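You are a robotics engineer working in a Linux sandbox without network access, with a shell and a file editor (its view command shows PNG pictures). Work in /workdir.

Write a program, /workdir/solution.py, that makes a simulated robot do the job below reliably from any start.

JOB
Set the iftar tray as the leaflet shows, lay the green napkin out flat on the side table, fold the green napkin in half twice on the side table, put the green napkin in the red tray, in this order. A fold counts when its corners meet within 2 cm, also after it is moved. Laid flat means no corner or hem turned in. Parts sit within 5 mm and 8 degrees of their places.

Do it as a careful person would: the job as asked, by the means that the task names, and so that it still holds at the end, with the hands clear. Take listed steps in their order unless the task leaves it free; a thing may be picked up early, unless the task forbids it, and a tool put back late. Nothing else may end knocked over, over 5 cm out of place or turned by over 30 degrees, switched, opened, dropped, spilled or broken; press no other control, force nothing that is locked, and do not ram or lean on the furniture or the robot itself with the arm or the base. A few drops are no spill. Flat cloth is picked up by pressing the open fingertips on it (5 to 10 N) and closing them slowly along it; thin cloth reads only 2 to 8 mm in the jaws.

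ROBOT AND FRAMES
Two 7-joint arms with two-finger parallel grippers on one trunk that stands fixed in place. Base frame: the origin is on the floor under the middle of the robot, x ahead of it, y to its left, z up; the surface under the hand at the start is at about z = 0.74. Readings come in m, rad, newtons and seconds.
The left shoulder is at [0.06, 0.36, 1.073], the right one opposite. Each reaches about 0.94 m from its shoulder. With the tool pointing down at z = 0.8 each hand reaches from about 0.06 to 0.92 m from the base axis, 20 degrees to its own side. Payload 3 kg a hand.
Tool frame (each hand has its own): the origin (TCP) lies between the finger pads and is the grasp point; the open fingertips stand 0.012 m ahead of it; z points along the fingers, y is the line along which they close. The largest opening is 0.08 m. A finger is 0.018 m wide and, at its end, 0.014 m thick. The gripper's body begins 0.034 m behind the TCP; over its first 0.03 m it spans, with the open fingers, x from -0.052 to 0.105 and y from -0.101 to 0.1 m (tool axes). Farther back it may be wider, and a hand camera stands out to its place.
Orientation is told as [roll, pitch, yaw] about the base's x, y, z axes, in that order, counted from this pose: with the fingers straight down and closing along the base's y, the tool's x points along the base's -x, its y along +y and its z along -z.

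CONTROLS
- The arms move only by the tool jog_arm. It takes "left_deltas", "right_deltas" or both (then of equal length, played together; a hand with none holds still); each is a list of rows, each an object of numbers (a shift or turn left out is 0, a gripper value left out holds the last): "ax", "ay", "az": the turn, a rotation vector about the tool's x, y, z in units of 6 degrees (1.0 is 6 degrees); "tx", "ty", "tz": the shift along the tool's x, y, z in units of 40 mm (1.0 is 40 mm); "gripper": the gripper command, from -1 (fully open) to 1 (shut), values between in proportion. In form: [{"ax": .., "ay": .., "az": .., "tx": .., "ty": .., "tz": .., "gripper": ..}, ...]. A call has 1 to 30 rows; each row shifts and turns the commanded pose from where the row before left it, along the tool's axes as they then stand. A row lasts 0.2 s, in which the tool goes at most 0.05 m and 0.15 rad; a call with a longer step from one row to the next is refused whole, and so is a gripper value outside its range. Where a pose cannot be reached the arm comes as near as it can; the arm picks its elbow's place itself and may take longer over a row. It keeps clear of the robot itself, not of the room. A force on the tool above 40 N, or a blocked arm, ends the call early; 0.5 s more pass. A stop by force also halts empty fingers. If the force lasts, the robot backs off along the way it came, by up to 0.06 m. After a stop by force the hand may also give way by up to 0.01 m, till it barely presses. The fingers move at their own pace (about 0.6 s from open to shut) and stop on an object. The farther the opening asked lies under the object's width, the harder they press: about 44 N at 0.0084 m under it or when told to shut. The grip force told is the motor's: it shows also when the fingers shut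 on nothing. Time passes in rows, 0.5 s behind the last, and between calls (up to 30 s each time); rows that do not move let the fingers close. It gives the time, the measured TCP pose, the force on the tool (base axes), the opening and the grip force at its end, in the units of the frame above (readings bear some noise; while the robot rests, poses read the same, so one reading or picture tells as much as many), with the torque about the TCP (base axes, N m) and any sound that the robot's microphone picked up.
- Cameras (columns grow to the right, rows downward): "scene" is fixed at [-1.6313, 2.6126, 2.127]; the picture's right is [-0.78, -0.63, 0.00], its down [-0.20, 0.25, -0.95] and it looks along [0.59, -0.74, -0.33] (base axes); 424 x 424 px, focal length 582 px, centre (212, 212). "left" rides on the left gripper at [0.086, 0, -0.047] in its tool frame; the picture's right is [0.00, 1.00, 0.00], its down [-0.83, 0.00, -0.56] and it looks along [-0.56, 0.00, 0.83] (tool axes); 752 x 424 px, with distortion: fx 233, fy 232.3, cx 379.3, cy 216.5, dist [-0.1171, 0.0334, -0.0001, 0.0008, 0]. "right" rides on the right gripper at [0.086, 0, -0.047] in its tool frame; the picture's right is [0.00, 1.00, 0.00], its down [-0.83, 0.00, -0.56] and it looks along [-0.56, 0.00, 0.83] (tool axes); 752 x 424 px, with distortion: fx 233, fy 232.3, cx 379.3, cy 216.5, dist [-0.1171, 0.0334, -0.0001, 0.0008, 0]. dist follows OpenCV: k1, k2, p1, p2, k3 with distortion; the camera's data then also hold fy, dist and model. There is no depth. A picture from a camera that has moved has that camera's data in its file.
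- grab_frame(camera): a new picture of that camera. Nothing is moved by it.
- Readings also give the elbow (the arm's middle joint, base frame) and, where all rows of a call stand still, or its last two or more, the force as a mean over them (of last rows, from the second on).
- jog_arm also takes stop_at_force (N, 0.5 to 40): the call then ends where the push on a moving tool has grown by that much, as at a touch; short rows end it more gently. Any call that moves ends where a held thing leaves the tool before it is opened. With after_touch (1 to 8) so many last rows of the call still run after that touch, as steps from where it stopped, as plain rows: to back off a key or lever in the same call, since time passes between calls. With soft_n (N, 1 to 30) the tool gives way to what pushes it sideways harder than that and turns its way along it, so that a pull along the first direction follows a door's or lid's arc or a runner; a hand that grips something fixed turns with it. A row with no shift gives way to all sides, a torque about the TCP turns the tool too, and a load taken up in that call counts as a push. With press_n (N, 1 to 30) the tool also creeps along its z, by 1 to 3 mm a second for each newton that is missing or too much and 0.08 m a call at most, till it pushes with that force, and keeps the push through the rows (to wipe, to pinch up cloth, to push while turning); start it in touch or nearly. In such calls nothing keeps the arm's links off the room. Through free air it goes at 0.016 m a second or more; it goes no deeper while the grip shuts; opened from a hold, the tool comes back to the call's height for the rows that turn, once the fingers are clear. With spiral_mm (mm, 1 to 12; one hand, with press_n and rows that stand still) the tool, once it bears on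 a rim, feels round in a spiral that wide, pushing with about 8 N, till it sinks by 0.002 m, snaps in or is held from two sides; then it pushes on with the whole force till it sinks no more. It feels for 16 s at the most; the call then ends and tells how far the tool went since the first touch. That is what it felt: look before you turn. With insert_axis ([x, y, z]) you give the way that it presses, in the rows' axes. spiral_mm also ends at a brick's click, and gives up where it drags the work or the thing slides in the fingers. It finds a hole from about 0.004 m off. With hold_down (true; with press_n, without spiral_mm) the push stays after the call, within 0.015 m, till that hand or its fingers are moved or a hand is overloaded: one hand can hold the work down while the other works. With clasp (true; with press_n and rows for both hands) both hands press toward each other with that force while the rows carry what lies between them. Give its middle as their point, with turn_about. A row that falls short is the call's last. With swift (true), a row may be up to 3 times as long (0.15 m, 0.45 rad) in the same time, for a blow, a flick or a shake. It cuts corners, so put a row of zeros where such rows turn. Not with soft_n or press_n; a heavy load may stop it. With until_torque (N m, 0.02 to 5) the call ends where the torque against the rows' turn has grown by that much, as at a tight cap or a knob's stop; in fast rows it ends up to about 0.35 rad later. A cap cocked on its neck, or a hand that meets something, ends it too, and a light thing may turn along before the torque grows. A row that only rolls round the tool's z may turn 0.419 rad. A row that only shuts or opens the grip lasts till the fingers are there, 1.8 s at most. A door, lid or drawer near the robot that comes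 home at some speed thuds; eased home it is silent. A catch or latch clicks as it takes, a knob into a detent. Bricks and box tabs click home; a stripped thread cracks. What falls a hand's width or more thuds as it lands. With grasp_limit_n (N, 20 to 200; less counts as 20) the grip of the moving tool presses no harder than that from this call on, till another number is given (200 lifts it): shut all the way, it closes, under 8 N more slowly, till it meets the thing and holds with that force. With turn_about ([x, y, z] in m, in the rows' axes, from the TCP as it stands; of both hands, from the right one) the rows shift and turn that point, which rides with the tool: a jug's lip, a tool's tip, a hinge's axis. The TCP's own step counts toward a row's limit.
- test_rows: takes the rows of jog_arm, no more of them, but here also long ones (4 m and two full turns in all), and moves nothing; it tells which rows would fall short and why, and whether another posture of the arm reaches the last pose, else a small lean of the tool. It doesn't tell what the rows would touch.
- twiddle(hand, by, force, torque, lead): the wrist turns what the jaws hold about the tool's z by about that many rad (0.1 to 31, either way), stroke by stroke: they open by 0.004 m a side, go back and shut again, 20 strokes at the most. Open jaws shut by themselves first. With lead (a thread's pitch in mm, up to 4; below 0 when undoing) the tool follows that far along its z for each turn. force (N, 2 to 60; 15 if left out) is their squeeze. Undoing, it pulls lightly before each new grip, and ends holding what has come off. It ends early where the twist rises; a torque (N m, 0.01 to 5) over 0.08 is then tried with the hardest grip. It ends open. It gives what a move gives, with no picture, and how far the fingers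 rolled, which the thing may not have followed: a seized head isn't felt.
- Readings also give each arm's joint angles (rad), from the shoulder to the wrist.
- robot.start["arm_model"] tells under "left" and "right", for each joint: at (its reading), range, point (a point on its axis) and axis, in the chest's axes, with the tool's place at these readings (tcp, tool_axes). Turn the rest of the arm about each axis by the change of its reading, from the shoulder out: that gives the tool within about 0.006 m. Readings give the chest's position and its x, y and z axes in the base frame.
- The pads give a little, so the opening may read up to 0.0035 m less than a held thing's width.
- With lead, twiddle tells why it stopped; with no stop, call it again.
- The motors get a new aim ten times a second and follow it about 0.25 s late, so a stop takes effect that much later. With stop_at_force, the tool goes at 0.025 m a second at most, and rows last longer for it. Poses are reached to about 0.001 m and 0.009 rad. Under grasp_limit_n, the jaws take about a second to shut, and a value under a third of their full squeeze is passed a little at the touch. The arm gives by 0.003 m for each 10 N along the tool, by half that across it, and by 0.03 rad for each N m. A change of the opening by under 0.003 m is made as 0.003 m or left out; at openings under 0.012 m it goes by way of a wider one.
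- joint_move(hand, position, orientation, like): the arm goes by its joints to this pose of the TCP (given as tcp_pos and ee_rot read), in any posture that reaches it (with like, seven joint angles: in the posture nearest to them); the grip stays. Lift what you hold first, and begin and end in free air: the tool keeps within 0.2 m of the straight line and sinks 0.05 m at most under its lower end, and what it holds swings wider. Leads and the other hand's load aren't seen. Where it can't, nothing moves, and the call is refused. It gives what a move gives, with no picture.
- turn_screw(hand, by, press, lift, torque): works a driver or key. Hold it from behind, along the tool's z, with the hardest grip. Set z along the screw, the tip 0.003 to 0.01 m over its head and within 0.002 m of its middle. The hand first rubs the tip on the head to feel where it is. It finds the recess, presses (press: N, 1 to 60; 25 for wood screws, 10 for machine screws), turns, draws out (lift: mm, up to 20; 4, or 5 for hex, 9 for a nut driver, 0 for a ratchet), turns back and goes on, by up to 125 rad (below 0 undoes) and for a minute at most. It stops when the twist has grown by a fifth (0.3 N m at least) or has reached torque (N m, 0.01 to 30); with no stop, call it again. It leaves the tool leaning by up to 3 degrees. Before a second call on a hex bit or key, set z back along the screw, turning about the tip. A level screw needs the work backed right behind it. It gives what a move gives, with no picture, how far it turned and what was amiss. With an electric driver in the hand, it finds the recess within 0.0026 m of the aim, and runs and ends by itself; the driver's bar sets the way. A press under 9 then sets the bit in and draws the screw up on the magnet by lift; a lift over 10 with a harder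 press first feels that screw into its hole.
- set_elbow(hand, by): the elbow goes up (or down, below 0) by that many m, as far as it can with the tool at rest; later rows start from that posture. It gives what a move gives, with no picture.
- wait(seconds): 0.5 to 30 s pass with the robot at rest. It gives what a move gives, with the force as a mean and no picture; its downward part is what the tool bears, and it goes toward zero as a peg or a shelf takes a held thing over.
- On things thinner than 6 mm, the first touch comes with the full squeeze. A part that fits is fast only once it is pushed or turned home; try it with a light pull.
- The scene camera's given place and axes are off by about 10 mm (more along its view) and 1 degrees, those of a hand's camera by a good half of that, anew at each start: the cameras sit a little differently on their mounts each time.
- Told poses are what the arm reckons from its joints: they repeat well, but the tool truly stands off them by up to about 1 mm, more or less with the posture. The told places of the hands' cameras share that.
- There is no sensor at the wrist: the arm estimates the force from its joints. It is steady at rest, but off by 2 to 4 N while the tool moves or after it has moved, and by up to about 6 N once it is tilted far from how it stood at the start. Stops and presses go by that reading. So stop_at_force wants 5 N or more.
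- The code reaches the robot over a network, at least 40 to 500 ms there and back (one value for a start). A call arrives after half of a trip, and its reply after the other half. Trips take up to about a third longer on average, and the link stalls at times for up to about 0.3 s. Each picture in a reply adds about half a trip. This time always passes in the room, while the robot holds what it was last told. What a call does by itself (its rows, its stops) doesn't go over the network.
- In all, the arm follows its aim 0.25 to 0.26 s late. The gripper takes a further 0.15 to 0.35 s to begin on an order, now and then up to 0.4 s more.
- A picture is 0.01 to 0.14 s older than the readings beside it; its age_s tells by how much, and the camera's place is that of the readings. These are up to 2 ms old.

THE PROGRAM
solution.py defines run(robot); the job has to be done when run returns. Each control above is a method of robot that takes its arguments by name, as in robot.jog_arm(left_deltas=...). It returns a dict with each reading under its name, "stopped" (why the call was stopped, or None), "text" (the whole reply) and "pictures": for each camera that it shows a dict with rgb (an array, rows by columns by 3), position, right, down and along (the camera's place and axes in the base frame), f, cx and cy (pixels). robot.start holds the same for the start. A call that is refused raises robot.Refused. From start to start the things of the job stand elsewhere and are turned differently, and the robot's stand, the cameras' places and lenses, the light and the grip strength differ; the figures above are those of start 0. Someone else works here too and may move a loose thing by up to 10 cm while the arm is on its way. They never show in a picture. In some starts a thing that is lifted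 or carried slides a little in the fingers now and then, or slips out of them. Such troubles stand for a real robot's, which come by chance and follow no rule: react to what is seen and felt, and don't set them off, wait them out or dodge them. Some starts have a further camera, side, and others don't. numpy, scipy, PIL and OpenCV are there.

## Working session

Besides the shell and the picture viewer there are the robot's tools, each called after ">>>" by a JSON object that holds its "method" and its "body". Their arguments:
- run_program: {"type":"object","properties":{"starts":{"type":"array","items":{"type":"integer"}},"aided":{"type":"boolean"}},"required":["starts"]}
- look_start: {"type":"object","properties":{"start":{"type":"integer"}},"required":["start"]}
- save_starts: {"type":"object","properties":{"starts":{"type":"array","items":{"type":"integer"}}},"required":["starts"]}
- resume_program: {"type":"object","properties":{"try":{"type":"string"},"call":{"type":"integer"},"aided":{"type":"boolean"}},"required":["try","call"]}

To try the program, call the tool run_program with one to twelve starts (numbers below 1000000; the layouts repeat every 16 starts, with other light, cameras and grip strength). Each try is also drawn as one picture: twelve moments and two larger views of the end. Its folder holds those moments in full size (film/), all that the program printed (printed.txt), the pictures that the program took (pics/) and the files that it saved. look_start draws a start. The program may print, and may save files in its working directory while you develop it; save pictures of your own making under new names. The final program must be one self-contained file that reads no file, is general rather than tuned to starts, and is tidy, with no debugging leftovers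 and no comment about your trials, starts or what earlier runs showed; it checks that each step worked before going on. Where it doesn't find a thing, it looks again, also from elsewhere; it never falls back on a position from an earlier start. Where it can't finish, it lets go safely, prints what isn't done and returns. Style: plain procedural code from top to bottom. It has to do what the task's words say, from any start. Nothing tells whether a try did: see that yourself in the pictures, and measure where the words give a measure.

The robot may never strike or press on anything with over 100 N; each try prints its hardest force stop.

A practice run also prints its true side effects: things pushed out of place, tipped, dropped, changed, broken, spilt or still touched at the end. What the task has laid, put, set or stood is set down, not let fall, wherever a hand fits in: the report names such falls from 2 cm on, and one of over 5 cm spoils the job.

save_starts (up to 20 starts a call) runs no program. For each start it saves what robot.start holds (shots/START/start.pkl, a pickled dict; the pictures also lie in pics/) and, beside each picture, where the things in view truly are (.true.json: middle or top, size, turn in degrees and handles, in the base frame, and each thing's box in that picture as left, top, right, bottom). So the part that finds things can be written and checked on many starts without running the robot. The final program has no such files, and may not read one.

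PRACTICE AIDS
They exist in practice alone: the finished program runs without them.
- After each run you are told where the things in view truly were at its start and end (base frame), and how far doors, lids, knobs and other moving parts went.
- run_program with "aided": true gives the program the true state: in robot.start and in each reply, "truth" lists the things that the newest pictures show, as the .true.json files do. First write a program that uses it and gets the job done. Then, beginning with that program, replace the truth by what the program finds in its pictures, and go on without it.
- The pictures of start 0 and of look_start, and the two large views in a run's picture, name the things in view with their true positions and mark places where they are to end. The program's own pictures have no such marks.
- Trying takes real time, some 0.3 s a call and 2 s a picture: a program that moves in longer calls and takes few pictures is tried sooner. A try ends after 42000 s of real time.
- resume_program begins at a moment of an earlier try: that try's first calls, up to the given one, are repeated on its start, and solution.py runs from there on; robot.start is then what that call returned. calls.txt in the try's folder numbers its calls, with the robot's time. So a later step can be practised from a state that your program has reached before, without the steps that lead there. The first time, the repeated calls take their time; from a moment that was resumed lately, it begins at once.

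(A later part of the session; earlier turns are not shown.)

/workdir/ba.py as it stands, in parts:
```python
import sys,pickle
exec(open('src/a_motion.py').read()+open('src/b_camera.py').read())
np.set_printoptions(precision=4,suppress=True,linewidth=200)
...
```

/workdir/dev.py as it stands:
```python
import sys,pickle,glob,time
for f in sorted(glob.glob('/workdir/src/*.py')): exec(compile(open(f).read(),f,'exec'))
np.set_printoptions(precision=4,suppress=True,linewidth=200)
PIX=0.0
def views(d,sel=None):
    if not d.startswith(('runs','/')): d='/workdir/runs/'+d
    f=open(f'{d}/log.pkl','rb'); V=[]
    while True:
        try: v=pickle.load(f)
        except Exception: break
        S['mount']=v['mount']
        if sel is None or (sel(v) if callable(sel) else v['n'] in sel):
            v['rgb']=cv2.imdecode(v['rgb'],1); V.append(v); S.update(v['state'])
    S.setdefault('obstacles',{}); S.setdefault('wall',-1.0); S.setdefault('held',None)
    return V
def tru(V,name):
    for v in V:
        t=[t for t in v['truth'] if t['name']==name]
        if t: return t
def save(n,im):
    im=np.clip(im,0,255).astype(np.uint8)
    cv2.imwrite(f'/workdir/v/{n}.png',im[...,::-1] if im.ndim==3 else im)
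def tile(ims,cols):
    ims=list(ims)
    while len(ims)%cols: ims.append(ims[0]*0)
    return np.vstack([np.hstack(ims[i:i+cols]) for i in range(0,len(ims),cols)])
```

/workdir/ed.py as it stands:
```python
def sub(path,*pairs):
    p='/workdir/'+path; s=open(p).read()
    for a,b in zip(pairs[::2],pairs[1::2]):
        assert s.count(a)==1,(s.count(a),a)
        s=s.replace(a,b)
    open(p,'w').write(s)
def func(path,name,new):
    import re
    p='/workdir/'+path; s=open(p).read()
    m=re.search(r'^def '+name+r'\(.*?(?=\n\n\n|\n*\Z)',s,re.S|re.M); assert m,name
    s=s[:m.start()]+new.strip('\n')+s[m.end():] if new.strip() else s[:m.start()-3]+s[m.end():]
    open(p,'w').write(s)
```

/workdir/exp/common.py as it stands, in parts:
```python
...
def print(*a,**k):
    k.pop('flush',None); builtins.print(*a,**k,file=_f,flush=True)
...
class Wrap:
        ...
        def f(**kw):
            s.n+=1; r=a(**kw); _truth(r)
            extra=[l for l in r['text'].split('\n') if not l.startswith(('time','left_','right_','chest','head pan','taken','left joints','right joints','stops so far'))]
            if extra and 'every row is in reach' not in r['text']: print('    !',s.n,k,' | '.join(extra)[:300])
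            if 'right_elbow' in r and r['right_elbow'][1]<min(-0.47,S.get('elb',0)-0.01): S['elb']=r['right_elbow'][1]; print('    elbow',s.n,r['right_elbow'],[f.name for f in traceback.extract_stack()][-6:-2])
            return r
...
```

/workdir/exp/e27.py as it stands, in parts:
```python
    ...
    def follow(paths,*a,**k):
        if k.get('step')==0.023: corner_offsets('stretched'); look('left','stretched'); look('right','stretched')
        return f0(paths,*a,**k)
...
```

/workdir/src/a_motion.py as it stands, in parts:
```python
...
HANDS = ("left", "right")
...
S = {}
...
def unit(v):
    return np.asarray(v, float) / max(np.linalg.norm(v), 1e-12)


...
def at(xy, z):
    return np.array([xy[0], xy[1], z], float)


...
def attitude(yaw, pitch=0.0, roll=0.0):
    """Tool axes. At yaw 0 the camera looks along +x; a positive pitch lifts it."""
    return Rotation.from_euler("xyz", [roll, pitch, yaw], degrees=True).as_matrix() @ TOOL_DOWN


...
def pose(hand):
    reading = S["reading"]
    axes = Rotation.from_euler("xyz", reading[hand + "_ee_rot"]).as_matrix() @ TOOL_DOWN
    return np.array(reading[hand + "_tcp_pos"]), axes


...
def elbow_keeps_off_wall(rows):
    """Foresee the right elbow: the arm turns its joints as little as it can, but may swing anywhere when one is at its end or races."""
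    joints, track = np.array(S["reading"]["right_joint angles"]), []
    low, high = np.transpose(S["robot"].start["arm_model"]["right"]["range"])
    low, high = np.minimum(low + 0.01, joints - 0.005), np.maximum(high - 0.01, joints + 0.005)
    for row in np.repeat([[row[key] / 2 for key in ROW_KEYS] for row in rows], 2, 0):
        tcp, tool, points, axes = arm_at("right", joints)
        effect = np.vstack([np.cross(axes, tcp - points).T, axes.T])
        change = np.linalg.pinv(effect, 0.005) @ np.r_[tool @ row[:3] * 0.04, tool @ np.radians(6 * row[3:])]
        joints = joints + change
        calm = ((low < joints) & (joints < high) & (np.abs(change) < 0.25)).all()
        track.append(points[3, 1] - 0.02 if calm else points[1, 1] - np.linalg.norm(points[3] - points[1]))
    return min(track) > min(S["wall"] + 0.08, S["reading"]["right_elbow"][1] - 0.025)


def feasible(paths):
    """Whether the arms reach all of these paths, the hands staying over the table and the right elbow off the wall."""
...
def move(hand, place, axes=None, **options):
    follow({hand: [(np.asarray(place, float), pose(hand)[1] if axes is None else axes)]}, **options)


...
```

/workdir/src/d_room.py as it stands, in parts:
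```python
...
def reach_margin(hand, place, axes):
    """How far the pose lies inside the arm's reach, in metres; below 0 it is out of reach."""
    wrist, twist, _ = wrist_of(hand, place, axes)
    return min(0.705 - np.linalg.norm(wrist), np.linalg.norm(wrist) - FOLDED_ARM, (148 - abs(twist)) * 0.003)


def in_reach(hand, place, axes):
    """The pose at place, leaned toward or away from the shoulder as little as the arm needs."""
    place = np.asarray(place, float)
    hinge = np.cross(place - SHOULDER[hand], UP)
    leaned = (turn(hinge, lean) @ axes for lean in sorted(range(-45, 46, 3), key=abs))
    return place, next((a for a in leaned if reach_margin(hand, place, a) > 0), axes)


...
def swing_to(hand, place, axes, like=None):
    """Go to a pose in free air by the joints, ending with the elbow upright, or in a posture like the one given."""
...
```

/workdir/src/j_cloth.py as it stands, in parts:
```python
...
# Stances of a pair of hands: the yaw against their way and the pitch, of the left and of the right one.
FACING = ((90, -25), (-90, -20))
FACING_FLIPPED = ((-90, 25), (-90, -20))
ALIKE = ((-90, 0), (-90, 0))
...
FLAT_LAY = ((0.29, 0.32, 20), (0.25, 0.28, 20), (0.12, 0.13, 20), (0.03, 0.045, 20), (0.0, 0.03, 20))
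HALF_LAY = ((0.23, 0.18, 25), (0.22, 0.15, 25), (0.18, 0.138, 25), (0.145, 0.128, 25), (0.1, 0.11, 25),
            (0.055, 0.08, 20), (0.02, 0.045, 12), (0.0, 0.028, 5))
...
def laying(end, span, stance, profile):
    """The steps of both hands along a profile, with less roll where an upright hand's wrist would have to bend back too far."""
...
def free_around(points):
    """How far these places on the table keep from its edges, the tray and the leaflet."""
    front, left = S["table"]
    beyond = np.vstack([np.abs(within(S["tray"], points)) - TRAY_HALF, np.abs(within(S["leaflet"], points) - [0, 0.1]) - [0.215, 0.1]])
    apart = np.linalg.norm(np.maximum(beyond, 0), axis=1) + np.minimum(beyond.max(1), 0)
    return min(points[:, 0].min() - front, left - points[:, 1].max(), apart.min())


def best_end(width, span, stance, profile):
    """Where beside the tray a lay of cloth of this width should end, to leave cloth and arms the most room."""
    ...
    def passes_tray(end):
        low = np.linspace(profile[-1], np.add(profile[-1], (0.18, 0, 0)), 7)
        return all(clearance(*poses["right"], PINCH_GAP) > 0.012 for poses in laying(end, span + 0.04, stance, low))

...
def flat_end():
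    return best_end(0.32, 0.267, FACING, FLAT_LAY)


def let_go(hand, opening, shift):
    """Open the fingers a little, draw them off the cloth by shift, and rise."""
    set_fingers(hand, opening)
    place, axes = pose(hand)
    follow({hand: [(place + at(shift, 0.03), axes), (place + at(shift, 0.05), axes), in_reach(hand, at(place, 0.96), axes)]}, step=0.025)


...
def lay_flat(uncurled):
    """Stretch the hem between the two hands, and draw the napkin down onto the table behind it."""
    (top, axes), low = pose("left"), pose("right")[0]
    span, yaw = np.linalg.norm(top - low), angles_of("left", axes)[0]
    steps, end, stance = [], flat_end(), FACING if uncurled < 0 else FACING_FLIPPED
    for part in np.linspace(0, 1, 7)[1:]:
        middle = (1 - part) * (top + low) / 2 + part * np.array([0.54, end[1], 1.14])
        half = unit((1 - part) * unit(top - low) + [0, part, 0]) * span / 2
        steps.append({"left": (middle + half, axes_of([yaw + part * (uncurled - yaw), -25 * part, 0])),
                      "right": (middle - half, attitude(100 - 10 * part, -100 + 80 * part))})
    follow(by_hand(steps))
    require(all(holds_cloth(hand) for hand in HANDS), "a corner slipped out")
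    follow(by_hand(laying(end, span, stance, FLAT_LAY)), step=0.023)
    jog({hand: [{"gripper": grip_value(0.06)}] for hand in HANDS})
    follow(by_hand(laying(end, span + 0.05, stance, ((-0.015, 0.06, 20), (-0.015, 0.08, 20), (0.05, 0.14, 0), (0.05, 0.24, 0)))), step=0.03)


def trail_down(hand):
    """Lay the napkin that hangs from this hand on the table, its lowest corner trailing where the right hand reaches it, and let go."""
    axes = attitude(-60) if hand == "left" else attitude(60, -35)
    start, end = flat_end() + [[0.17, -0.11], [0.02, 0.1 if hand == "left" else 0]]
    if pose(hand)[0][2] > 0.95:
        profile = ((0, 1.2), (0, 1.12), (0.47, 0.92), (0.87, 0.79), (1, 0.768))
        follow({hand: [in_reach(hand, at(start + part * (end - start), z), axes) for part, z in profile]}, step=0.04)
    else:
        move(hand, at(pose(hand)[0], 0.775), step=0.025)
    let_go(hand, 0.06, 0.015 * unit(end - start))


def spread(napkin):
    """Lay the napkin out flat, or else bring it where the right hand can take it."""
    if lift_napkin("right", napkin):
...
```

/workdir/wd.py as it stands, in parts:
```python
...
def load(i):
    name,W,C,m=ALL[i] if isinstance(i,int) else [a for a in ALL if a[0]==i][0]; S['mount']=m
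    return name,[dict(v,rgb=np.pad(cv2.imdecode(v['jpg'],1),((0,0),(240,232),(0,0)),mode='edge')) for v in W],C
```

```bash
cd /workdir; cat src/e_parts.py
```

```text
# ---------------------------------------------------------------- finding the parts

# A part is known by a point on its axis and that axis: the middle of the rim for the coaster, the bowl
# and the glass, the middle of the disc for the cover, the middle for a date.
RADIUS = {"coaster": 0.0297, "bowl": 0.0417, "glass": 0.029, "cover": 0.031, "date": 0.009}
HEIGHT = {"coaster": 0.016, "bowl": 0.025, "glass": 0.088, "cover": 0.009, "date": 0.0087}    # of that point
SEAT_Z = {"coaster": 0.76, "glass": 0.836, "cover": 0.8385, "bowl": 0.769, "date": 0.757}    # of that point, once set
GLASS_FOOT_RADIUS = 0.024
GLASS_SLOPE = np.arctan2(RADIUS["glass"] - GLASS_FOOT_RADIUS, HEIGHT["glass"])
GLASS_LYING = 0.0265   # the height of its middle when it lies on its side
LYING = (0.004, 0.004, 0), (0.06, 0.06, 0)    # how far a fit may shift and lean it then
WALL = 0.003
KNOB_RADIUS = 0.005
KNOB_TOP = 0.024       # above the cover's disc
DATE_LENGTH = 0.036
DATE_FACET = 44.0      # degrees from one side that it rests on to the next
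BOARD_Z = 0.75
BOARD_HALF = np.array([0.15, 0.085])


def line_maps(view):
    """For eight directions, how clearly an edge or a thin line runs that way through each pixel."""
    if "lines" not in view:
        rgb = view["rgb"].astype(np.float32)
        rows, columns = np.mgrid[-7:8, -7:8]
        energy = []
        for angle in np.arange(8) * np.pi / 8:
            along = columns * np.cos(angle) + rows * np.sin(angle)
            across = rows * np.cos(angle) - columns * np.sin(angle)
            bell = np.exp(-along ** 2 / 14 - across ** 2 / 2.2)
            kernels = [shape * bell - bell * (shape * bell).sum() / bell.sum() for shape in (across, across ** 2)]
            energy.append(np.sqrt(sum(cv2.filter2D(channel, -1, kernel / np.linalg.norm(kernel)) ** 2 for kernel in kernels
                                      for channel in (rgb.mean(2), 0.4 * (rgb[..., 0] - rgb[..., 2])))))
        energy = np.array(energy)
        usual = energy.mean(0)
        scale = 1.5 * np.median(usual) + 0.7 * cv2.GaussianBlur(usual, (0, 0), 5) + 0.7 * energy.max(0) + 1.0
        view["lines"] = ((energy - usual) / scale * clear_pixels(view)).astype(np.float16)
    return view["lines"]


def crosswise(axis, hint):
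    """Two unit vectors across each axis, the first also across hint."""
    first = np.cross(axis, hint)
    first /= np.linalg.norm(first, axis=-1, keepdims=True) + 1e-12
    return first, np.cross(axis, first)


def loop(centre, first, second, count):
    spokes = circle(count)[np.r_[:count, 0]]
    return centre[:, None] + spokes[:, :1] * first[:, None] + spokes[:, 1:] * second[:, None]


def outlines(kind, centre, axis, eye):
    """The curves by which a part shows from eye, for a stack of its possible poses."""
    if kind == "date":
        def stretch(v, factor):
            return v + axis * (v * axis).sum(1, keepdims=True) * (factor - 1)
        factor = DATE_LENGTH / 2 / RADIUS[kind]
        sight = stretch(eye - centre, 1 / factor)
        first, second = crosswise(sight / np.linalg.norm(sight, axis=1, keepdims=True), axis)
        return [loop(centre, stretch(first, factor) * RADIUS[kind], stretch(second, factor) * RADIUS[kind], 24)]
    if kind == "board":
        along, across = BOARD_HALF[0] * axis, BOARD_HALF[1] * np.cross(UP, axis)
        corners = loop(centre, along + across, across - along, 4)
        return [np.linspace(corners[:, i], corners[:, i + 1], 25, axis=1) for i in range(4)]
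    first, second = crosswise(axis, eye - centre)
    radius = RADIUS[kind] - (0.0012 if kind == "glass" else 0.0)
    curves = [loop(centre, first * radius, second * radius, 20 if kind == "glass" else 36)]
    if kind == "coaster":
        curves.append(loop(centre, first * (radius - WALL), second * (radius - WALL), 36))
    if kind == "cover":
        curves.append(loop(centre + KNOB_TOP * axis, first * KNOB_RADIUS, second * KNOB_RADIUS, 12))
    if kind == "glass":
        foot = centre - HEIGHT[kind] * axis
        curves.append(loop(foot, first * GLASS_FOOT_RADIUS, second * GLASS_FOOT_RADIUS, 14))
        curves += [np.linspace(foot + side * first * GLASS_FOOT_RADIUS, centre + side * first * radius, 11, axis=1) for side in (-1, 1)]
    return curves


def outline_match(views, kind, centre, axis):
    """How well each pose's outlines lie on lines in the views, from about 0 to 1."""
    total, seen = np.zeros(len(centre)), np.zeros(len(centre))
    for view in views:
        curves = [project(view, curve) for curve in outlines(kind, centre, axis, camera_pose(view)[0])]
        middle = np.concatenate([(c[:, 1:] + c[:, :-1]) / 2 for c in curves], 1)
        way = np.concatenate([c[:, 1:] - c[:, :-1] for c in curves], 1)
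        layer = np.round(np.arctan2(way[..., 1], way[..., 0]) * 8 / np.pi).astype(int) % 8
        maps = line_maps(view)
        middle = np.clip(middle, 0, np.array(maps.shape[:0:-1]) - 1.001)
        (column, row), (u, v) = np.moveaxis(middle.astype(int), -1, 0), np.moveaxis(middle % 1, -1, 0)
        total += ((maps[layer, row, column] * (1 - u) + maps[layer, row, column + 1] * u) * (1 - v)
                  + (maps[layer, row + 1, column] * (1 - u) + maps[layer, row + 1, column + 1] * u) * v).mean(1)
        seen += clear_pixels(view)[row, column].mean(1)
    return total / np.maximum(seen, max(0.8, 0.6 * len(views)))


def refine(views, part, shift=0.003, lean=0.1, axes=np.eye(3)):
    """The pose near the part's that matches the views best. How far it may shift and lean can be given along each of the axes."""
    chance = np.random.default_rng(0)
    mean = np.r_[part["centre"], part["axis"]]
    scatter = np.kron(np.eye(2), axes) * np.r_[np.ones(3) * shift, np.ones(3) * lean]
    spread = scatter @ scatter.T
    for _ in range(9):
        tries = chance.multivariate_normal(mean, spread, 240)
        tries[:, 3:] /= np.linalg.norm(tries[:, 3:], axis=1, keepdims=True)
        match = outline_match(views, part["kind"], tries[:, :3], tries[:, 3:])
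        best = tries[np.argsort(-match)[:20]]
        mean, spread = best.mean(0), 0.8 * np.cov(best.T) + 0.2 * spread
    return dict(part, centre=mean[:3], axis=unit(mean[3:]), match=float(match.max()), views=views)


def best_of(views, kind, centre, axis):
    axis = np.broadcast_to(axis, centre.shape)
    match = np.concatenate([outline_match(views, kind, centre[i:i + 2000], axis[i:i + 2000]) for i in range(0, len(centre), 2000)])
    return {"kind": kind, "centre": centre[match.argmax()], "axis": axis[match.argmax()], "match": float(match.max())}


def colour_of(part):
    """The median colour of the part's middle in its views."""
    points = part["centre"] + raised(np.multiply.outer((0.2, 0.42, 0.65), circle(12)) * RADIUS[part["kind"]], 0)
    colours = np.vstack([sample(view["rgb"], project(view, points))[sample(clear_pixels(view), project(view, points)) > 0]
                         for view in part["views"]])
    return np.median(colours, 0) + 1.0 if len(colours) else np.ones(3)


def is_yellow(rgb):
    r, g, b = np.moveaxis(rgb.astype(np.float32), -1, 0)
    return (g - b > 0.4 * r) & (r > g) & (r > 50)


def is_there(part):
    """Whether the part's views show its outlines and its colour."""
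    kind, colour = part["kind"], colour_of(part)
    if kind == "glass":
        return part["match"] > (0.15 if on_its_side(part) else 0.22)
    if kind == "date":
        return part["match"] > 0.22 and colour[0] > 1.3 * colour[1] and not is_yellow(colour)
    if kind == "cover":
        return part["match"] > 0.22 and bool(is_yellow(colour))
    printed_ring = surface_z(part["centre"]) == TRAY_Z and colour[0] > 1.16 * colour[1]
    return part["match"] > 0.26 and np.ptp(colour) < 0.33 * colour.max() and not printed_ring


def over_views(views, grid, z, measure):
    """The mean over the views of a measure of their plans at height z, leaving out the one that gives most."""
    layers = []
    for view in views:
        rgb, valid = plan_of(view, grid, z)
        layers.append(np.where(valid, measure(rgb, cv2.erode(valid.astype(np.float32), np.ones((5, 5)))), np.nan))
    count = np.isfinite(layers).sum(0)
    layers = np.nan_to_num(layers)
    return np.where(count > 1, (layers.sum(0) - 0.8 * layers.max(0)) / (count - 0.8), layers.sum(0) * (1 if len(views) == 1 else 0.3))


def roundness(rgb, valid, radius, cell):
    """For each cell of a plan, how much of a circle round it is an edge."""
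    grey = cv2.GaussianBlur(np.log(rgb + 25), (0, 0), 0.7)
    slope = np.gradient(grey, axis=0) + 1j * np.gradient(grey, axis=1)
    doubled = (slope ** 2).sum(2)
    doubled *= valid / (np.abs(doubled) + 0.002)
    reach = int(radius / cell) + 4
    offset = np.add.outer(np.arange(-reach, reach + 1), 1j * np.arange(-reach, reach + 1))
    kernel = np.exp(-((np.abs(offset) * cell - radius) / 0.003) ** 2 + 2j * np.angle(offset))
    kernel /= np.abs(kernel).sum()
    return cv2.filter2D(doubled.real.copy(), -1, kernel.real.copy()) + cv2.filter2D(doubled.imag.copy(), -1, kernel.imag.copy())


def likely_spots(views, kind, grid, free, count):
    """Free cells where a level part of this kind may be."""
    def measure(rgb, valid):
        if kind == "cover":
            return cv2.GaussianBlur(is_yellow(rgb) * valid, (0, 0), 8)
        if kind == "date":
            light = cv2.GaussianBlur(np.log(rgb[..., 0] + rgb[..., 2] + 10), (0, 0), 1)
            dark = cv2.morphologyEx(light, cv2.MORPH_BLACKHAT, cv2.getStructuringElement(cv2.MORPH_ELLIPSE, (21, 21)))
            dark *= rgb[..., 0] > 1.3 * rgb[..., 1]
            return cv2.GaussianBlur(cv2.erode(dark, np.ones((4, 4))), (0, 0), 3)
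        return roundness(rgb, valid, RADIUS[kind] - 0.001, 0.002)

    score = np.max([over_views(views, grid, z + HEIGHT[kind], measure) for z in (TABLE_Z + 0.001, BOARD_Z)], 0)
    return [grid[spot] for spot in peaks(score * free, count, 9)]


def off_leaflet(xy):
    across, back = np.moveaxis(within(S["leaflet"], xy), -1, 0)
    return (np.abs(across) > 0.21) | (back < 0)


def poses_round(spot, reach, height, axes):
    centres = raised(plan_grid(spot - reach, spot + reach + 0.001, 0.003).reshape(-1, 2), surface_z(spot) + height)
    return np.repeat(centres, len(axes), 0), np.tile(axes, (len(centres), 1))


def resting_poses(kind, spot):
    """Centres and axes of a part near spot that rests level, or leans on the board's edge."""
    if kind == "date":
        return poses_round(spot, 0.006, HEIGHT[kind], raised(circle(24)[:12], 0))
    level = poses_round(spot, 0.006, HEIGHT[kind], UP[None])
    leaning = poses_round(spot, 0.006, BOARD_Z - 0.003 - surface_z(spot) + HEIGHT[kind], raised(0.3 * circle(8), 0.954))
    return level if kind == "glass" else map(np.vstack, zip(level, leaning))


def lying_glass_poses(spot):
    """Rim centres and axes of a glass that lies on its side with its middle near spot."""
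    middles, axes = poses_round(spot, 0.036, GLASS_LYING, raised(circle(24) * np.cos(GLASS_SLOPE), np.sin(GLASS_SLOPE)))
    return middles + axes * HEIGHT["glass"] / 2, axes


def faint_lines(view):
    """How clearly a line without a change of colour runs through each pixel, as along the outline of a glass."""
    rgb = cv2.GaussianBlur(view["rgb"].astype(np.float32), (0, 0), 1.2)
    tint = 150 * (rgb[..., :2] - rgb[..., 1:]) / (cv2.GaussianBlur(rgb.max(2), (0, 0), 6)[..., None] + 10)
    plain = cv2.erode(clear_pixels(view), np.ones((7, 7))) * (cv2.morphologyEx(tint, cv2.MORPH_GRADIENT, np.ones((11, 11))).max(2) < 20)
    sheet = project(view, S["obstacles"]["leaflet"])
    cv2.fillConvexPoly(plain, cv2.convexHull(np.clip(sheet, -30, np.array(plain.shape[::-1]) + 30).astype(np.int32)), 0)
    return np.maximum(line_maps(view).max(0).astype(np.float32) - 0.25, 0) * plain


def lying_glass_spots(views, grid, free):
    """Free cells round which the views show faint lines, each with a weight of at most 1."""
    z = TABLE_Z + GLASS_LYING
    total, seen = 0.0, 0.5
    for view in views:
        pixels = project(view, raised(grid, z))
        total = total + cv2.GaussianBlur(sample(faint_lines(view), pixels) * free, (0, 0), 10)
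        seen = seen + cv2.GaussianBlur(sample(clear_pixels(view), pixels).astype(np.float32), (0, 0), 10)
    score = total / seen * free
    return [(grid[spot], score[spot] / score.max()) for spot in peaks(score, 4, 25)]


def surface_z(xy):
    for name, half, z in (("board", BOARD_HALF, BOARD_Z), ("tray", TRAY_HALF, TRAY_Z)):
        if name in S and (np.abs(within(S[name], xy[:2])) < half).all():
            return z
    return TABLE_Z


def find_parts(views, kind, others, count):
    """Up to count parts of a kind on the table, best match first, none of them in the place of others."""
    grid = plan_grid([S["table"][0] - 0.04, max(S["wall"], S["tray"][1] - 0.62)], [0.92, S["tray"][1] + 0.24], 0.002)
    free = off_leaflet(grid) & (grid[..., 0] > S["table"][0] + 0.005) & (grid[..., 1] > grid[0, 0, 1] + 0.04)
    free &= np.abs((np.abs(within(S["tray"], grid)) - TRAY_HALF).max(2) + 0.003) > 0.01
    for other_part in others:
        free &= np.linalg.norm(grid - middle_of(other_part)[:2], axis=2) > RADIUS[other_part["kind"]] + 0.6 * RADIUS[kind]
    found = []
    for spot in likely_spots(views, kind, grid, free, 3 + 4 * count):
        found.append((refine(views, best_of(views, kind, *resting_poses(kind, spot)), 0.003, 0.03 if kind == "glass" else 0.1), 1.0))
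    if kind == "glass" and all(part["match"] < 0.32 for part, _ in found):
        for spot, weight in lying_glass_spots(views, grid, free & (grid[..., 0] > S["table"][0] + 0.04)):
            found.append((refine(views, best_of(views, kind, *lying_glass_poses(spot)), *LYING), weight ** 0.5))
    kept = []
    for part, _ in sorted(found, key=lambda pair: -pair[0]["match"] * pair[1]):
        if is_there(part) and all(np.linalg.norm(part["centre"] - earlier["centre"]) > 0.015 for earlier in kept):
            kept.append(part)
    return kept[:count]


def find_board(views):
    """The frame of the wooden board, or None."""
    grid = plan_grid([S["table"][0], S["tray"][1] - 0.6], [0.9, S["tray"][1]], 0.002)

    def wooden(rgb, valid):
        r, g, b = np.moveaxis(cv2.blur(rgb, (3, 3)), -1, 0)
        return (r > 1.1 * g) & (g - b > 0.13 * r) & ~is_yellow(rgb)

    wood = cv2.morphologyEx((over_views(views, grid, BOARD_Z, wooden) > 0.3).astype(np.uint8), cv2.MORPH_OPEN, np.ones((5, 5)))
    contour = max(cv2.findContours(wood, cv2.RETR_EXTERNAL, cv2.CHAIN_APPROX_NONE)[0], key=cv2.contourArea, default=None)
    if contour is None or cv2.contourArea(contour) < 5000:
        return None
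    frame = rectangle_of({"outline": grid[contour[:, 0, 1], contour[:, 0, 0]]})[0]
    centres, axes = poses_round(frame[:2], 0.021, 0, raised(direction(frame[2] + np.arange(-8, 9)).T, 0))
    board = refine(views, best_of(views, "board", raised(centres[:, :2], BOARD_Z), axes), (0.0015, 0.0015, 0), (0.01, 0.01, 0))
    return np.r_[board["centre"][:2], heading(board["axis"])]


def middle_of(part):
    return part["centre"] - part["axis"] * (HEIGHT["glass"] / 2 if part["kind"] == "glass" else 0.0)


def tilt_of(part):
    """Degrees by which the part leans from the way it is to sit."""
    slope = np.degrees(np.arcsin(np.clip(part["axis"][2], -1, 1)))
    return abs(slope) if part["kind"] == "date" else 90 - slope


def on_its_side(part):
    return part["kind"] == "glass" and tilt_of(part) > 45


def measured(views, part, earlier=()):
    """The part's pose in close views. One that rests level is fitted at the height of what it rests on."""
    kind, middle = part["kind"], middle_of(part)
    floors = [TRAY_Z, SEAT_Z[kind] - HEIGHT[kind]] if surface_z(middle) == TRAY_Z else [TABLE_Z, BOARD_Z]
    if on_its_side(part):
        axes = [at(way * unit(part["axis"][:2]) * np.cos(GLASS_SLOPE), np.sin(GLASS_SLOPE)) for way in (1, -1)]
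        ends = [dict(part, centre=at(middle, surface_z(middle) + GLASS_LYING) + axis * HEIGHT[kind] / 2, axis=axis) for axis in axes]
        return max((refine([*earlier, *views], end, *LYING) for end in ends), key=lambda end: end["match"])
    part = refine([*earlier, *views], part, 0.004, 0.03 if kind == "glass" else 0.12)
    z = min(np.add(floors, HEIGHT[kind]), key=lambda height: abs(height - part["centre"][2]))
    if tilt_of(part) > (12 if kind == "date" else 7) or abs(z - part["centre"][2]) > (0.009 if kind == "date" else 0.005):
        return dict(part, centre=part["centre"] + max(TABLE_Z - points_of(part)[:, 2].min(), 0) * UP)
    level = dict(part, centre=at(part["centre"], z), axis=unit(at(part["axis"], 0)) if kind == "date" else UP)
    return refine(views, level, (0.002, 0.002, 0), (0.05, 0.05, 0) if kind == "date" else 0)
```

```bash
cd /workdir; for d in runs/08[3-6]_start* runs/09[23]_start*; do l=$(grep "^TRUE" $d/log.txt 2>/dev/null| tail -1 | sed 's/\[ */[/g; s/  */ /g' | grep -o "\(date\|bowl\) [^|]*" | sed 's/date //' | tr '\n' ' '); [ -n "$l" ] && echo "${d#runs/} $l"; done | cut -c1-200; grep -n "date" shots/0/pics/000_scene.true.json | head -5; python3 -c "
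import json;d=json.load(open('shots/0/pics/000_scene.true.json'));print(str(d)[:2500])"
```

```text
083_start0 bowl [1.9 -1.6] z0.756 t0  [-21.1 -1.4] z0.757 t90 y0  [-0.2 -2.5] z0.757 t44 y4  [20. -0.5] z0.757 t136 y-1  
083_start1 bowl [2.2 1.4] z0.756 t0  [0.3 1. ] z0.757 t44 y-1  [21.5 1.4] z0.757 t44 y0  
083_start10 bowl [0.3 0.2] z0.756 t0  [-1.7 0.2] z0.757 t44 y1  [19.3 2.5] z0.757 t44 y-3  
083_start11 bowl [0.1 1. ] z0.756 t0  [20. 2.2] z0.757 t136 y-1  [0.1 1. ] z0.757 t44 y-1  
083_start4 bowl [0.6 3.2] z0.756 t0  [-1.4 3. ] z0.757 t44 y-1  
083_start6 bowl [-0.6 -0.1] z0.756 t0  [7.5 0.2] z0.757 t0 y0  
083_start7 bowl [1.7 -0.2] z0.756 t0  
084_start33 bowl [1.4 -0.8] z0.756 t0  [24.7 -1.1] z0.757 t44 y2  [5.5 -1.2] z0.757 t0 y3  
084_start35 bowl [1.2 0.2] z0.756 t0  [24.7 -1.1] z0.757 t180 y-3  [6.2 1. ] z0.757 t0 y2  
084_start37 bowl [-1.7 -2.3] z0.756 t0  [18.3 -3. ] z0.757 t44 y4  [-1.8 -3.3] z0.757 t44 y1  
084_start38 bowl [-1.6 -1.3] z0.756 t0  [17.8 -2.2] z0.757 t44 y8  [-21.8 -1.4] z0.757 t44 y-1  [-3.5 -1.6] z0.757 t44 y1  
084_start39 bowl [-0.3 -0.2] z0.756 t0  [-22.3 -0.8] z0.757 t0 y0  [-1.3 -1.2] z0.757 t0 y0  [18.7 -1.5] z0.757 t0 y-1  
084_start40 bowl [0.5 -1.5] z0.756 t0  [1.4 -1.9] z0.757 t0 y0  [-19.6 -1. ] z0.757 t180 y1  [21.1 -1.1] z0.757 t0 y-1  
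084_start42 bowl [-0.7 0.2] z0.756 t0  [18.3 -0.5] z0.757 t44 y1  [-0.7 -0.8] z0.757 t44 y0  
084_start45 bowl [1.2 -0.6] z0.756 t0  [0.2 -0.8] z0.757 t44 y0  [20.8 -1.2] z0.757 t44 y2  [-22.1 -1.9] z0.758 t77 y2  
084_start46 bowl [-0.4 -0.6] z0.756 t0  [-20.7 -1.1] z0.757 t0 y1  [-1.4 -0.8] z0.757 t0 y1  [18.8 -0.3] z0.757 t0 y1  
084_start47 bowl [-0.7 0.2] z0.756 t0  [-0.7 -0.8] z0.757 t44 y0  [20.3 0.6] z0.757 t44 y-6  
084_start52 bowl [-0.2 0.1] z0.756 t0  [20.2 -1.4] z0.757 t44 y0  [-22.3 -0.6] z0.757 t44 y1  [-0.2 0.1] z0.757 t44 y-1  
086_start48 bowl [1. 0.5] z0.756 t0  [-18. 0.5] z0.757 t180 y0  [21.1 1.4] z0.757 t44 y0  [2. -0.6] z0.757 t136 y0  
086_start50 bowl [-0.5 1.8] z0.756 t0  [19.7 0.6] z0.757 t0 y-3  [-20.3 -0.1] z0.757 t180 y0  [-1.4 2. ] z0.757 t0 y-2  
086_start51 bowl [-0.6 -1.1] z0.756 t0  [18.5 -0.1] z0.757 t136 y-1  [-1.4 -2.2] z0.757 t0 y1  [-21. -0.3] z0.757 t180 y0  
086_start53 bowl [-0.7 -1.3] z0.756 t0  [0.3 -2.3] z0.757 t44 y-2  [19.3 -2. ] z0.757 t44 y1  [-20.7 -1.6] z0.757 t0 y5  
086_start54 bowl [0.4 -0.9] z0.756 t0  [0.6 -1.9] z0.757 t44 y4  
086_start56 bowl [-1.2 -0.5] z0.756 t0  [18.5 0.3] z0.757 t0 y1  [-20.9 0.9] z0.757 t180 y-2  [-2.1 -0.1] z0.757 t0 y-1  
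086_start58 bowl [-0.7 -0.8] z0.756 t0  [-20.7 -2.1] z0.757 t44 y0  [0.3 -0.8] z0.757 t44 y0  [20.3 0.6] z0.757 t44 y-4  
086_start59 bowl [-0.4 -2. ] z0.756 t0  [0.3 -3.2] z0.757 t44 y2  
086_start60 bowl [-0.2 -1. ] z0.756 t0  [1.2 -2.8] z0.757 t44 y4  [-19.6 -0.7] z0.757 t0 y0  [21.2 -1. ] z0.757 t44 y0  
086_start62 bowl [-0.3 -1.6] z0.756 t0  [19.1 -2.2] z0.757 t44 y1  [-1.1 -2.7] z0.757 t0 y1  [-22.5 -2.5] z0.757 t44 y2  
086_start68 bowl [-0.2 0.1] z0.756 t0  [-19.3 -0.2] z0.757 t0 y1  [19.9 0.5] z0.757 t44 y0  [-0.2 0.1] z0.757 t44 y0  
092_start49 bowl [0.3 0. ] z0.756 t0  [-19.1 1. ] z0.757 t45 y0  [20.5 0.2] z0.757 t44 y0  [1.1 1.2] z0.757 t0 y-1  
093_start51 bowl [-0.7 -0.1] z0.756 t0  [19.3 1. ] z0.757 t136 y-3  [-0.6 -1.1] z0.757 t0 y0  
093_start53 bowl [0.3 -1.3] z0.756 t0  [1.3 -2.4] z0.757 t0 y-2  [21.3 -2.1] z0.757 t44 y1  [-17.6 0.3] z0.758 t19 y-5  
093_start54 bowl [-0.4 -2.1] z0.756 t0  [-0.7 -0.1] z0.757 t44 y0  [-21.1 0.7] z0.757 t137 y-3  [23.8 -1.3] z0.757 t18 y1  
093_start55 bowl [-0.3 -1.2] z0.756 t0  [18.7 -0.5] z0.757 t0 y2  [-1.3 -1.2] z0.757 t0 y0  [-21.3 -1.8] z0.757 t44 y-9  
093_start56 bowl [-0.8 0.4] z0.756 t0  [19.8 0.7] z0.757 t0 y1  [-21.4 -0. ] z0.757 t180 y0  [0.6 0.8] z0.757 t0 y0  
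093_start57 bowl [-0.9 -1.6] z0.756 t0  [0.2 -0.6] z0.757 t44 y1  [20.2 -1.4] z0.757 t44 y0  [-21.9 -0.7] z0.757 t180 y0  
093_start59 bowl [-0.4 -2. ] z0.756 t0  [19.3 -1.7] z0.757 t136 y2  [-0.4 -2. ] z0.757 t44 y1  [-19.8 -1.2] z0.757 t44 y1  
093_start61 bowl [1.9 0.6] z0.756 t0  [-3. -0.5] z0.756 t90 y-2  [16.5 -0.2] z0.757 t0 y0  [-21.6 0.3] z0.757 t136 y-2  
093_start62 bowl [-0.4 -0.6] z0.756 t0  [20.9 -0.9] z0.757 t44 y-2  [-2.4 -0.9] z0.757 t44 y1  [-22.5 -2.5] z0.757 t44 y6  
093_start63 bowl [-0.7 -0.8] z0.756 t0  [-19.7 -1.1] z0.757 t0 y0  [22.3 -1.4] z0.757 t90 y1  [0.3 -0.8] z0.757 t44 y5  
093_start68 bowl [0.8 0.2] z0.756 t0  [20. -0.4] z0.757 t0 y-2  [-23.4 0.3] z0.758 t22 y1  [1.8 0.3] z0.757 t44 y0  
1:{"time_s": 0.0, "things": [{"name": "red tray", "centre": [0.552, -0.247, 0.748], "size": [0.22, 0.32, 0.016], "yaw": -87.0, "tilt": 0, "foot_top_z": [0.74, 0.756], "box": [201, 231, 258, 248]}, {"name": "steel coaster", "centre": [0.555, -0.552, 0.758], "size": [0.06, 0.058, 0.016], "yaw": -90.0, "tilt": 0, "foot_top_z": [0.75, 0.766]}, {"name": "tea glass", "centre": [0.762, -0.505, 0.766], "size": [0.058, 0.057, 0.088], "yaw": -89.0, "tilt": 87, "foot_top_z": [0.727, 0.806], "box": [221, 213, 234, 223]}, {"name": "glass cover", "centre": [0.661, -0.447, 0.766], "size": [0.062, 0.062, 0.033], "yaw": -91.0, "tilt": 0, "foot_top_z": [0.75, 0.783]}, {"name": "date bowl", "centre": [0.495, -0.474, 0.762], "size": [0.084, 0.082, 0.025], "yaw": -90.0, "tilt": 0, "foot_top_z": [0.75, 0.775]}, {"name": "date", "centre": [0.35, -0.45, 0.749], "size": [0.036, 0.018, 0.017], "yaw": 60.0, "tilt": 180, "foot_top_z": [0.74, 0.757]}, {"name": "date", "centre": [0.393, -0.556, 0.759], "size": [0.036, 0.018, 0.017], "yaw": -13.0, "tilt": 0, "foot_top_z": [0.75, 0.767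]}, {"name": "date", "centre": [0.491, -0.623, 0.749], "size": [0.036, 0.018, 0.017], "yaw": 180.0, "tilt": 180, "foot_top_z": [0.74, 0.757]}, {"name": "green napkin", "centre": [0.619, 0.002, 0.754], "corners": [[0.517, 0.007, 0.751], [0.677, -0.109, 0.741], [0.733, -0.021, 0.744], [0.633, 0.113, 0.756]], "top_z": 0.788, "own_corners": [[0.577, -0.013, 0.741], [0.538, 0.052, 0.742], [0.603, 0.085, 0.746], [0.677, -0.109, 0.741]], "lies_open": 0.32, "box": [183, 238, 213, 252]}, {"name": "side table", "top": [0.725, -0.265, 0.74], "size": [1.22, 0.8], "yaw": -90.0}, {"name": "red tray", "top": [0.498, -0.249, 0.744], "size": [0.2, 0.196], "yaw": -87.0}, {"name": "wooden board", "centre": [0.53, -0.51, 0.745], "size": [0.17, 0.3, 0.01], "yaw": -90.0, "tilt": 0, "foot_top_z": [0.74, 0.75], "box": [258, 224, 280, 237]}, {"name": "iftar tray leaflet", "centre": [0.872, -0.259, 0.873], "size": [0.42, 0.193, 0.265], "yaw": -86.0, "tilt": 0, "foot_top_z": [0.74, 1.005], "box": [165, 183, 222, 239]}]}
{'time_s': 0.0, 'things': [{'name': 'red tray', 'centre': [0.552, -0.247, 0.748], 'size': [0.22, 0.32, 0.016], 'yaw': -87.0, 'tilt': 0, 'foot_top_z': [0.74, 0.756], 'box': [201, 231, 258, 248]}, {'name': 'steel coaster', 'centre': [0.555, -0.552, 0.758], 'size': [0.06, 0.058, 0.016], 'yaw': -90.0, 'tilt': 0, 'foot_top_z': [0.75, 0.766]}, {'name': 'tea glass', 'centre': [0.762, -0.505, 0.766], 'size': [0.058, 0.057, 0.088], 'yaw': -89.0, 'tilt': 87, 'foot_top_z': [0.727, 0.806], 'box': [221, 213, 234, 223]}, {'name': 'glass cover', 'centre': [0.661, -0.447, 0.766], 'size': [0.062, 0.062, 0.033], 'yaw': -91.0, 'tilt': 0, 'foot_top_z': [0.75, 0.783]}, {'name': 'date bowl', 'centre': [0.495, -0.474, 0.762], 'size': [0.084, 0.082, 0.025], 'yaw': -90.0, 'tilt': 0, 'foot_top_z': [0.75, 0.775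]}, {'name': 'date', 'centre': [0.35, -0.45, 0.749], 'size': [0.036, 0.018, 0.017], 'yaw': 60.0, 'tilt': 180, 'foot_top_z': [0.74, 0.757]}, {'name': 'date', 'centre': [0.393, -0.556, 0.759], 'size': [0.036, 0.018, 0.017], 'yaw': -13.0, 'tilt': 0, 'foot_top_z': [0.75, 0.767]}, {'name': 'date', 'centre': [0.491, -0.623, 0.749], 'size': [0.036, 0.018, 0.017], 'yaw': 180.0, 'tilt': 180, 'foot_top_z': [0.74, 0.757]}, {'name': 'green napkin', 'centre': [0.619, 0.002, 0.754], 'corners': [[0.517, 0.007, 0.751], [0.677, -0.109, 0.741], [0.733, -0.021, 0.744], [0.633, 0.113, 0.756]], 'top_z': 0.788, 'own_corners': [[0.577, -0.013, 0.741], [0.538, 0.052, 0.742], [0.603, 0.085, 0.746], [0.677, -0.109, 0.741]], 'lies_open': 0.32, 'box': [183, 238, 213, 252]}, {'name': 'side table', 'top': [0.725, -0.265, 0.74], 'size': [1.22, 0.8], 'yaw': -90.0}, {'name': 'red tray', 'top': [0.498, -0.249, 0.744], 'size': [0.2, 0.196], 'yaw': -87.0}, {'name': 'wooden board', 'centre': [0.53, -0.51, 0.745], 'size': [0.17, 0.3, 0.01], 'yaw': -90.0, 'tilt': 0, 'foot_top_z': [0.74, 0.75], 'box': [258, 224, 280, 237]}, {'name': 'iftar tray leaflet', 'centre': [0.872, -0.259, 0.873], 'size': [0.42, 0.193, 0.265], 'yaw': -86.0, 'tilt': 0, 'foot_top_z': [0.74, 1.005], 'box': [165, 183, 222, 239]}]}
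```

```bash
cd /workdir; cat > t42.py <<'E'
exec(open('dev.py').read())
seen=set()
for d in sorted(glob.glob('runs/09[23]_start*')+glob.glob('runs/086_start*'),reverse=True):
    n=int(d.split('start')[1])%16; f=sorted(glob.glob(d+'/nap*.pkl'))
    if n in seen or not f: continue
    seen.add(n); S.clear(); S.update(pickle.load(open(f[0],'rb')))
    e=flat_end(); h=best_end(0.31,.24,ALIKE,HALF_LAY)
    P=laying(e,.267,FACING,FLAT_LAY)
    print(n,'tray',S['tray'].round(2),'table',np.round(S['table'],3),'flat',e.round(3),'left room %.3f'%(S['table'][1]-e[1]-.15),'free %.3f'%free_around(e+np.array(list(itertools.product(np.linspace(0,.3,7),np.linspace(-.16,.16,7))))),'reach %.3f'%min(reach_margin(k,*p[k]) for p in P for k in HANDS),'half',h.round(3))
E
python3 t42.py
```

```text
4 tray [  0.42  -0.22 -96.73] table [0.217 0.359] flat [0.45  0.168] left room 0.042 free 0.032 reach 0.059 half [0.45 0.18]
15 tray [  0.43  -0.16 -90.63] table [0.216 0.453] flat [0.413 0.238] left room 0.065 free 0.048 reach 0.033 half [0.438 0.226]
14 tray [ 0.45 -0.12 80.97] table [0.217 0.455] flat [0.413 0.281] left room 0.024 free 0.014 reach 0.044 half [0.45  0.219]
11 tray [  0.45  -0.18 -75.11] table [0.215 0.403] flat [0.363 0.237] left room 0.016 free 0.006 reach -0.007 half [0.45  0.212]
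9 tray [  0.46   0.05 -84.82] table [0.215 0.653] flat [0.275 0.434] left room 0.069 free 0.059 reach 0.035 half [0.375 0.372]
8 tray [  0.54  -0.23 117.81] table [0.315 0.352] flat [0.375 0.185] left room 0.018 free 0.008 reach -0.002 half [0.45  0.172]
7 tray [ 0.41 -0.12 91.6 ] table [0.214 0.46 ] flat [0.413 0.283] left room 0.028 free 0.018 reach 0.045 half [0.45 0.22]
6 tray [  0.49  -0.13 171.38] table [0.216 0.455] flat [0.413 0.324] left room -0.019 free -0.029 reach 0.021 half [0.413 0.249]
5 tray [  0.45  -0.04 -87.53] table [0.216 0.553] flat [0.363 0.357] left room 0.046 free 0.036 reach 0.036 half [0.425 0.27 ]
1 tray [  0.53  -0.24 -99.19] table [0.315 0.355] flat [0.45  0.168] left room 0.037 free 0.027 reach 0.059 half [0.45  0.168]
12 tray [   0.42   -0.09 -100.6 ] table [0.194 0.503] flat [0.4   0.312] left room 0.041 free 0.031 reach 0.038 half [0.413 0.25 ]
10 tray [  0.42  -0.04 -90.73] table [0.215 0.553] flat [0.35  0.364] left room 0.039 free 0.029 reach 0.036 half [0.4   0.289]
3 tray [ 0.42 -0.03 81.69] table [0.216 0.553] flat [0.375 0.368] left room 0.034 free 0.024 reach 0.019 half [0.425 0.293]
2 tray [  0.49  -0.28 101.9 ] table [0.269 0.303] flat [0.425 0.129] left room 0.024 free 0.014 reach 0.041 half [0.45  0.142]
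0 tray [  0.55  -0.25 -87.01] table [0.315 0.354] flat [0.45  0.165] left room 0.038 free 0.028 reach 0.059 half [0.45  0.178]
```

```bash
cd /workdir; python3 - <<'E'
from ed import *
sub('src/j_cloth.py','FACING = ((90, -25), (-90, -20))\nFACING_FLIPPED = ((-90, 25), (-90, -20))','FACING = ((90, -25), (-90, -12))\nFACING_FLIPPED = ((-90, 25), (-90, -12))',
 'PINCH_GAP) > 0.012 for poses in laying(end, span + 0.04','PINCH_GAP) > 0.008 for poses in laying(end, span + 0.04',
 'attitude(100 - 10 * part, -100 + 80 * part)','attitude(100 - 10 * part, -100 + 88 * part)')
sub('src/a_motion.py','''        track.append(points[3, 1] - 0.02 if calm else points[1, 1] - np.linalg.norm(points[3] - points[1]))
''','''        upper, line = points[3] - points[1], unit(points[5] - points[1])
        swung = points[1, 1] + (upper @ line) * line[1] - np.linalg.norm(np.cross(upper, line)) * np.hypot(line[0], line[2])
        track.append(points[3, 1] - 0.02 if calm else swung - 0.04)
''','but may swing anywhere when one is at its end or races','but may swing right round when one is at its end or races')
func('src/j_cloth.py','trail_down','''def trail_down(hand):
    """Lay the napkin that hangs from this hand on the table, its lowest corner trailing where the right hand reaches it, and let go."""
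    axes = attitude(-60) if hand == "left" else attitude(60, -10)
    start, end = flat_end() + [[0.17, -0.07], [0.03, 0.08 if hand == "left" else 0]]
    if pose(hand)[0][2] > 0.95:
        profile = ((0, 1.2), (0, 1.12), (0.47, 0.92), (0.87, 0.79), (1, 0.768))
        path = [in_reach(hand, at(start + part * (end - start), z), axes) for part, z in profile]
        if not feasible({hand: path}):
            swing_to(hand, *path[0])
        follow({hand: path}, step=0.04)
    else:
        move(hand, at(pose(hand)[0], 0.775), step=0.025)
    let_go(hand, 0.06, 0.015 * unit(end - start))
''')
E
python3 t42.py; python3 -c "
import pickle;m=pickle.load(open('/workdir/shots/0/start.pkl','rb'))['arm_model']['right'];import numpy as np;print(np.round(m['point'],3))"; cat exp/e27.py
```

```text
4 tray [  0.42  -0.22 -96.73] table [0.217 0.359] flat [0.45  0.168] left room 0.042 free 0.032 reach 0.059 half [0.45 0.18]
15 tray [  0.43  -0.16 -90.63] table [0.216 0.453] flat [0.438 0.238] left room 0.065 free 0.047 reach 0.039 half [0.438 0.226]
14 tray [ 0.45 -0.12 80.97] table [0.217 0.455] flat [0.45  0.231] left room 0.074 free 0.064 reach 0.032 half [0.45  0.219]
11 tray [  0.45  -0.18 -75.11] table [0.215 0.403] flat [0.45  0.212] left room 0.041 free 0.031 reach 0.043 half [0.45  0.212]
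9 tray [  0.46   0.05 -84.82] table [0.215 0.653] flat [0.338 0.372] left room 0.131 free 0.043 reach 0.025 half [0.375 0.372]
8 tray [  0.54  -0.23 117.81] table [0.315 0.352] flat [0.45 0.16] left room 0.043 free 0.033 reach 0.059 half [0.45  0.172]
7 tray [ 0.41 -0.12 91.6 ] table [0.214 0.46 ] flat [0.438 0.208] left room 0.103 free 0.045 reach 0.050 half [0.45 0.22]
6 tray [  0.49  -0.13 171.38] table [0.216 0.455] flat [0.425 0.249] left room 0.056 free 0.043 reach 0.042 half [0.413 0.249]
5 tray [  0.45  -0.04 -87.53] table [0.216 0.553] flat [0.375 0.32 ] left room 0.083 free 0.048 reach 0.030 half [0.425 0.27 ]
1 tray [  0.53  -0.24 -99.19] table [0.315 0.355] flat [0.45  0.168] left room 0.037 free 0.027 reach 0.059 half [0.45  0.168]
12 tray [   0.42   -0.09 -100.6 ] table [0.194 0.503] flat [0.413 0.275] left room 0.079 free 0.050 reach 0.037 half [0.413 0.25 ]
10 tray [  0.42  -0.04 -90.73] table [0.215 0.553] flat [0.375 0.327] left room 0.076 free 0.045 reach 0.031 half [0.4   0.289]
3 tray [ 0.42 -0.03 81.69] table [0.216 0.553] flat [0.35  0.356] left room 0.047 free 0.037 reach 0.028 half [0.425 0.293]
2 tray [  0.49  -0.28 101.9 ] table [0.269 0.303] flat [0.45  0.129] left room 0.024 free 0.014 reach 0.062 half [0.45  0.142]
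0 tray [  0.55  -0.25 -87.01] table [0.315 0.354] flat [0.45  0.165] left room 0.038 free 0.028 reach 0.059 half [0.45  0.178]
[[ 0.06  -0.36   0.   ]
 [ 0.06  -0.36   0.   ]
 [-0.049 -0.371  0.296]
 [ 0.027 -0.356  0.325]
 [ 0.375 -0.294  0.154]
 [ 0.375 -0.294  0.154]
 [ 0.462 -0.28   0.047]]
def main(robot):
    global follow
    spy('see_napkin',seen); spy_grasps(); wrapf('side_corners',cands); spy_elbow()
    wrapf('shut_on_cloth',lambda r,h:(corner_offsets('shut '+h),h=='right' and look('right','shut')))
    wrapf('take_lowest_corner',lambda *a:(keep('hung%d'%robot.n),print('HUNG',robot.n)))
    f0=follow
    def follow(paths,*a,**k):
        if k.get('step')==0.023: corner_offsets('stretched'); look('left','stretched'); look('right','stretched')
        return f0(paths,*a,**k)
    restore(f'086_start{START}/room'); S['obstacles'].pop('parts',None)
    move("left", [0.45, pose("left")[0][1] + 0.2, 1.07])
    middle=flat_end()+[0.13,-0.05]
    for k in range(4):
        try:
            park('right'); n=see_napkin(middle); middle=flat_end()+[0.13,0]
            if k==3 or (k==2 and lies_flat(n)): break
            spread(n)
        except (RuntimeError,robot.Refused) as e: print('broke',e); free_the_hands()
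```

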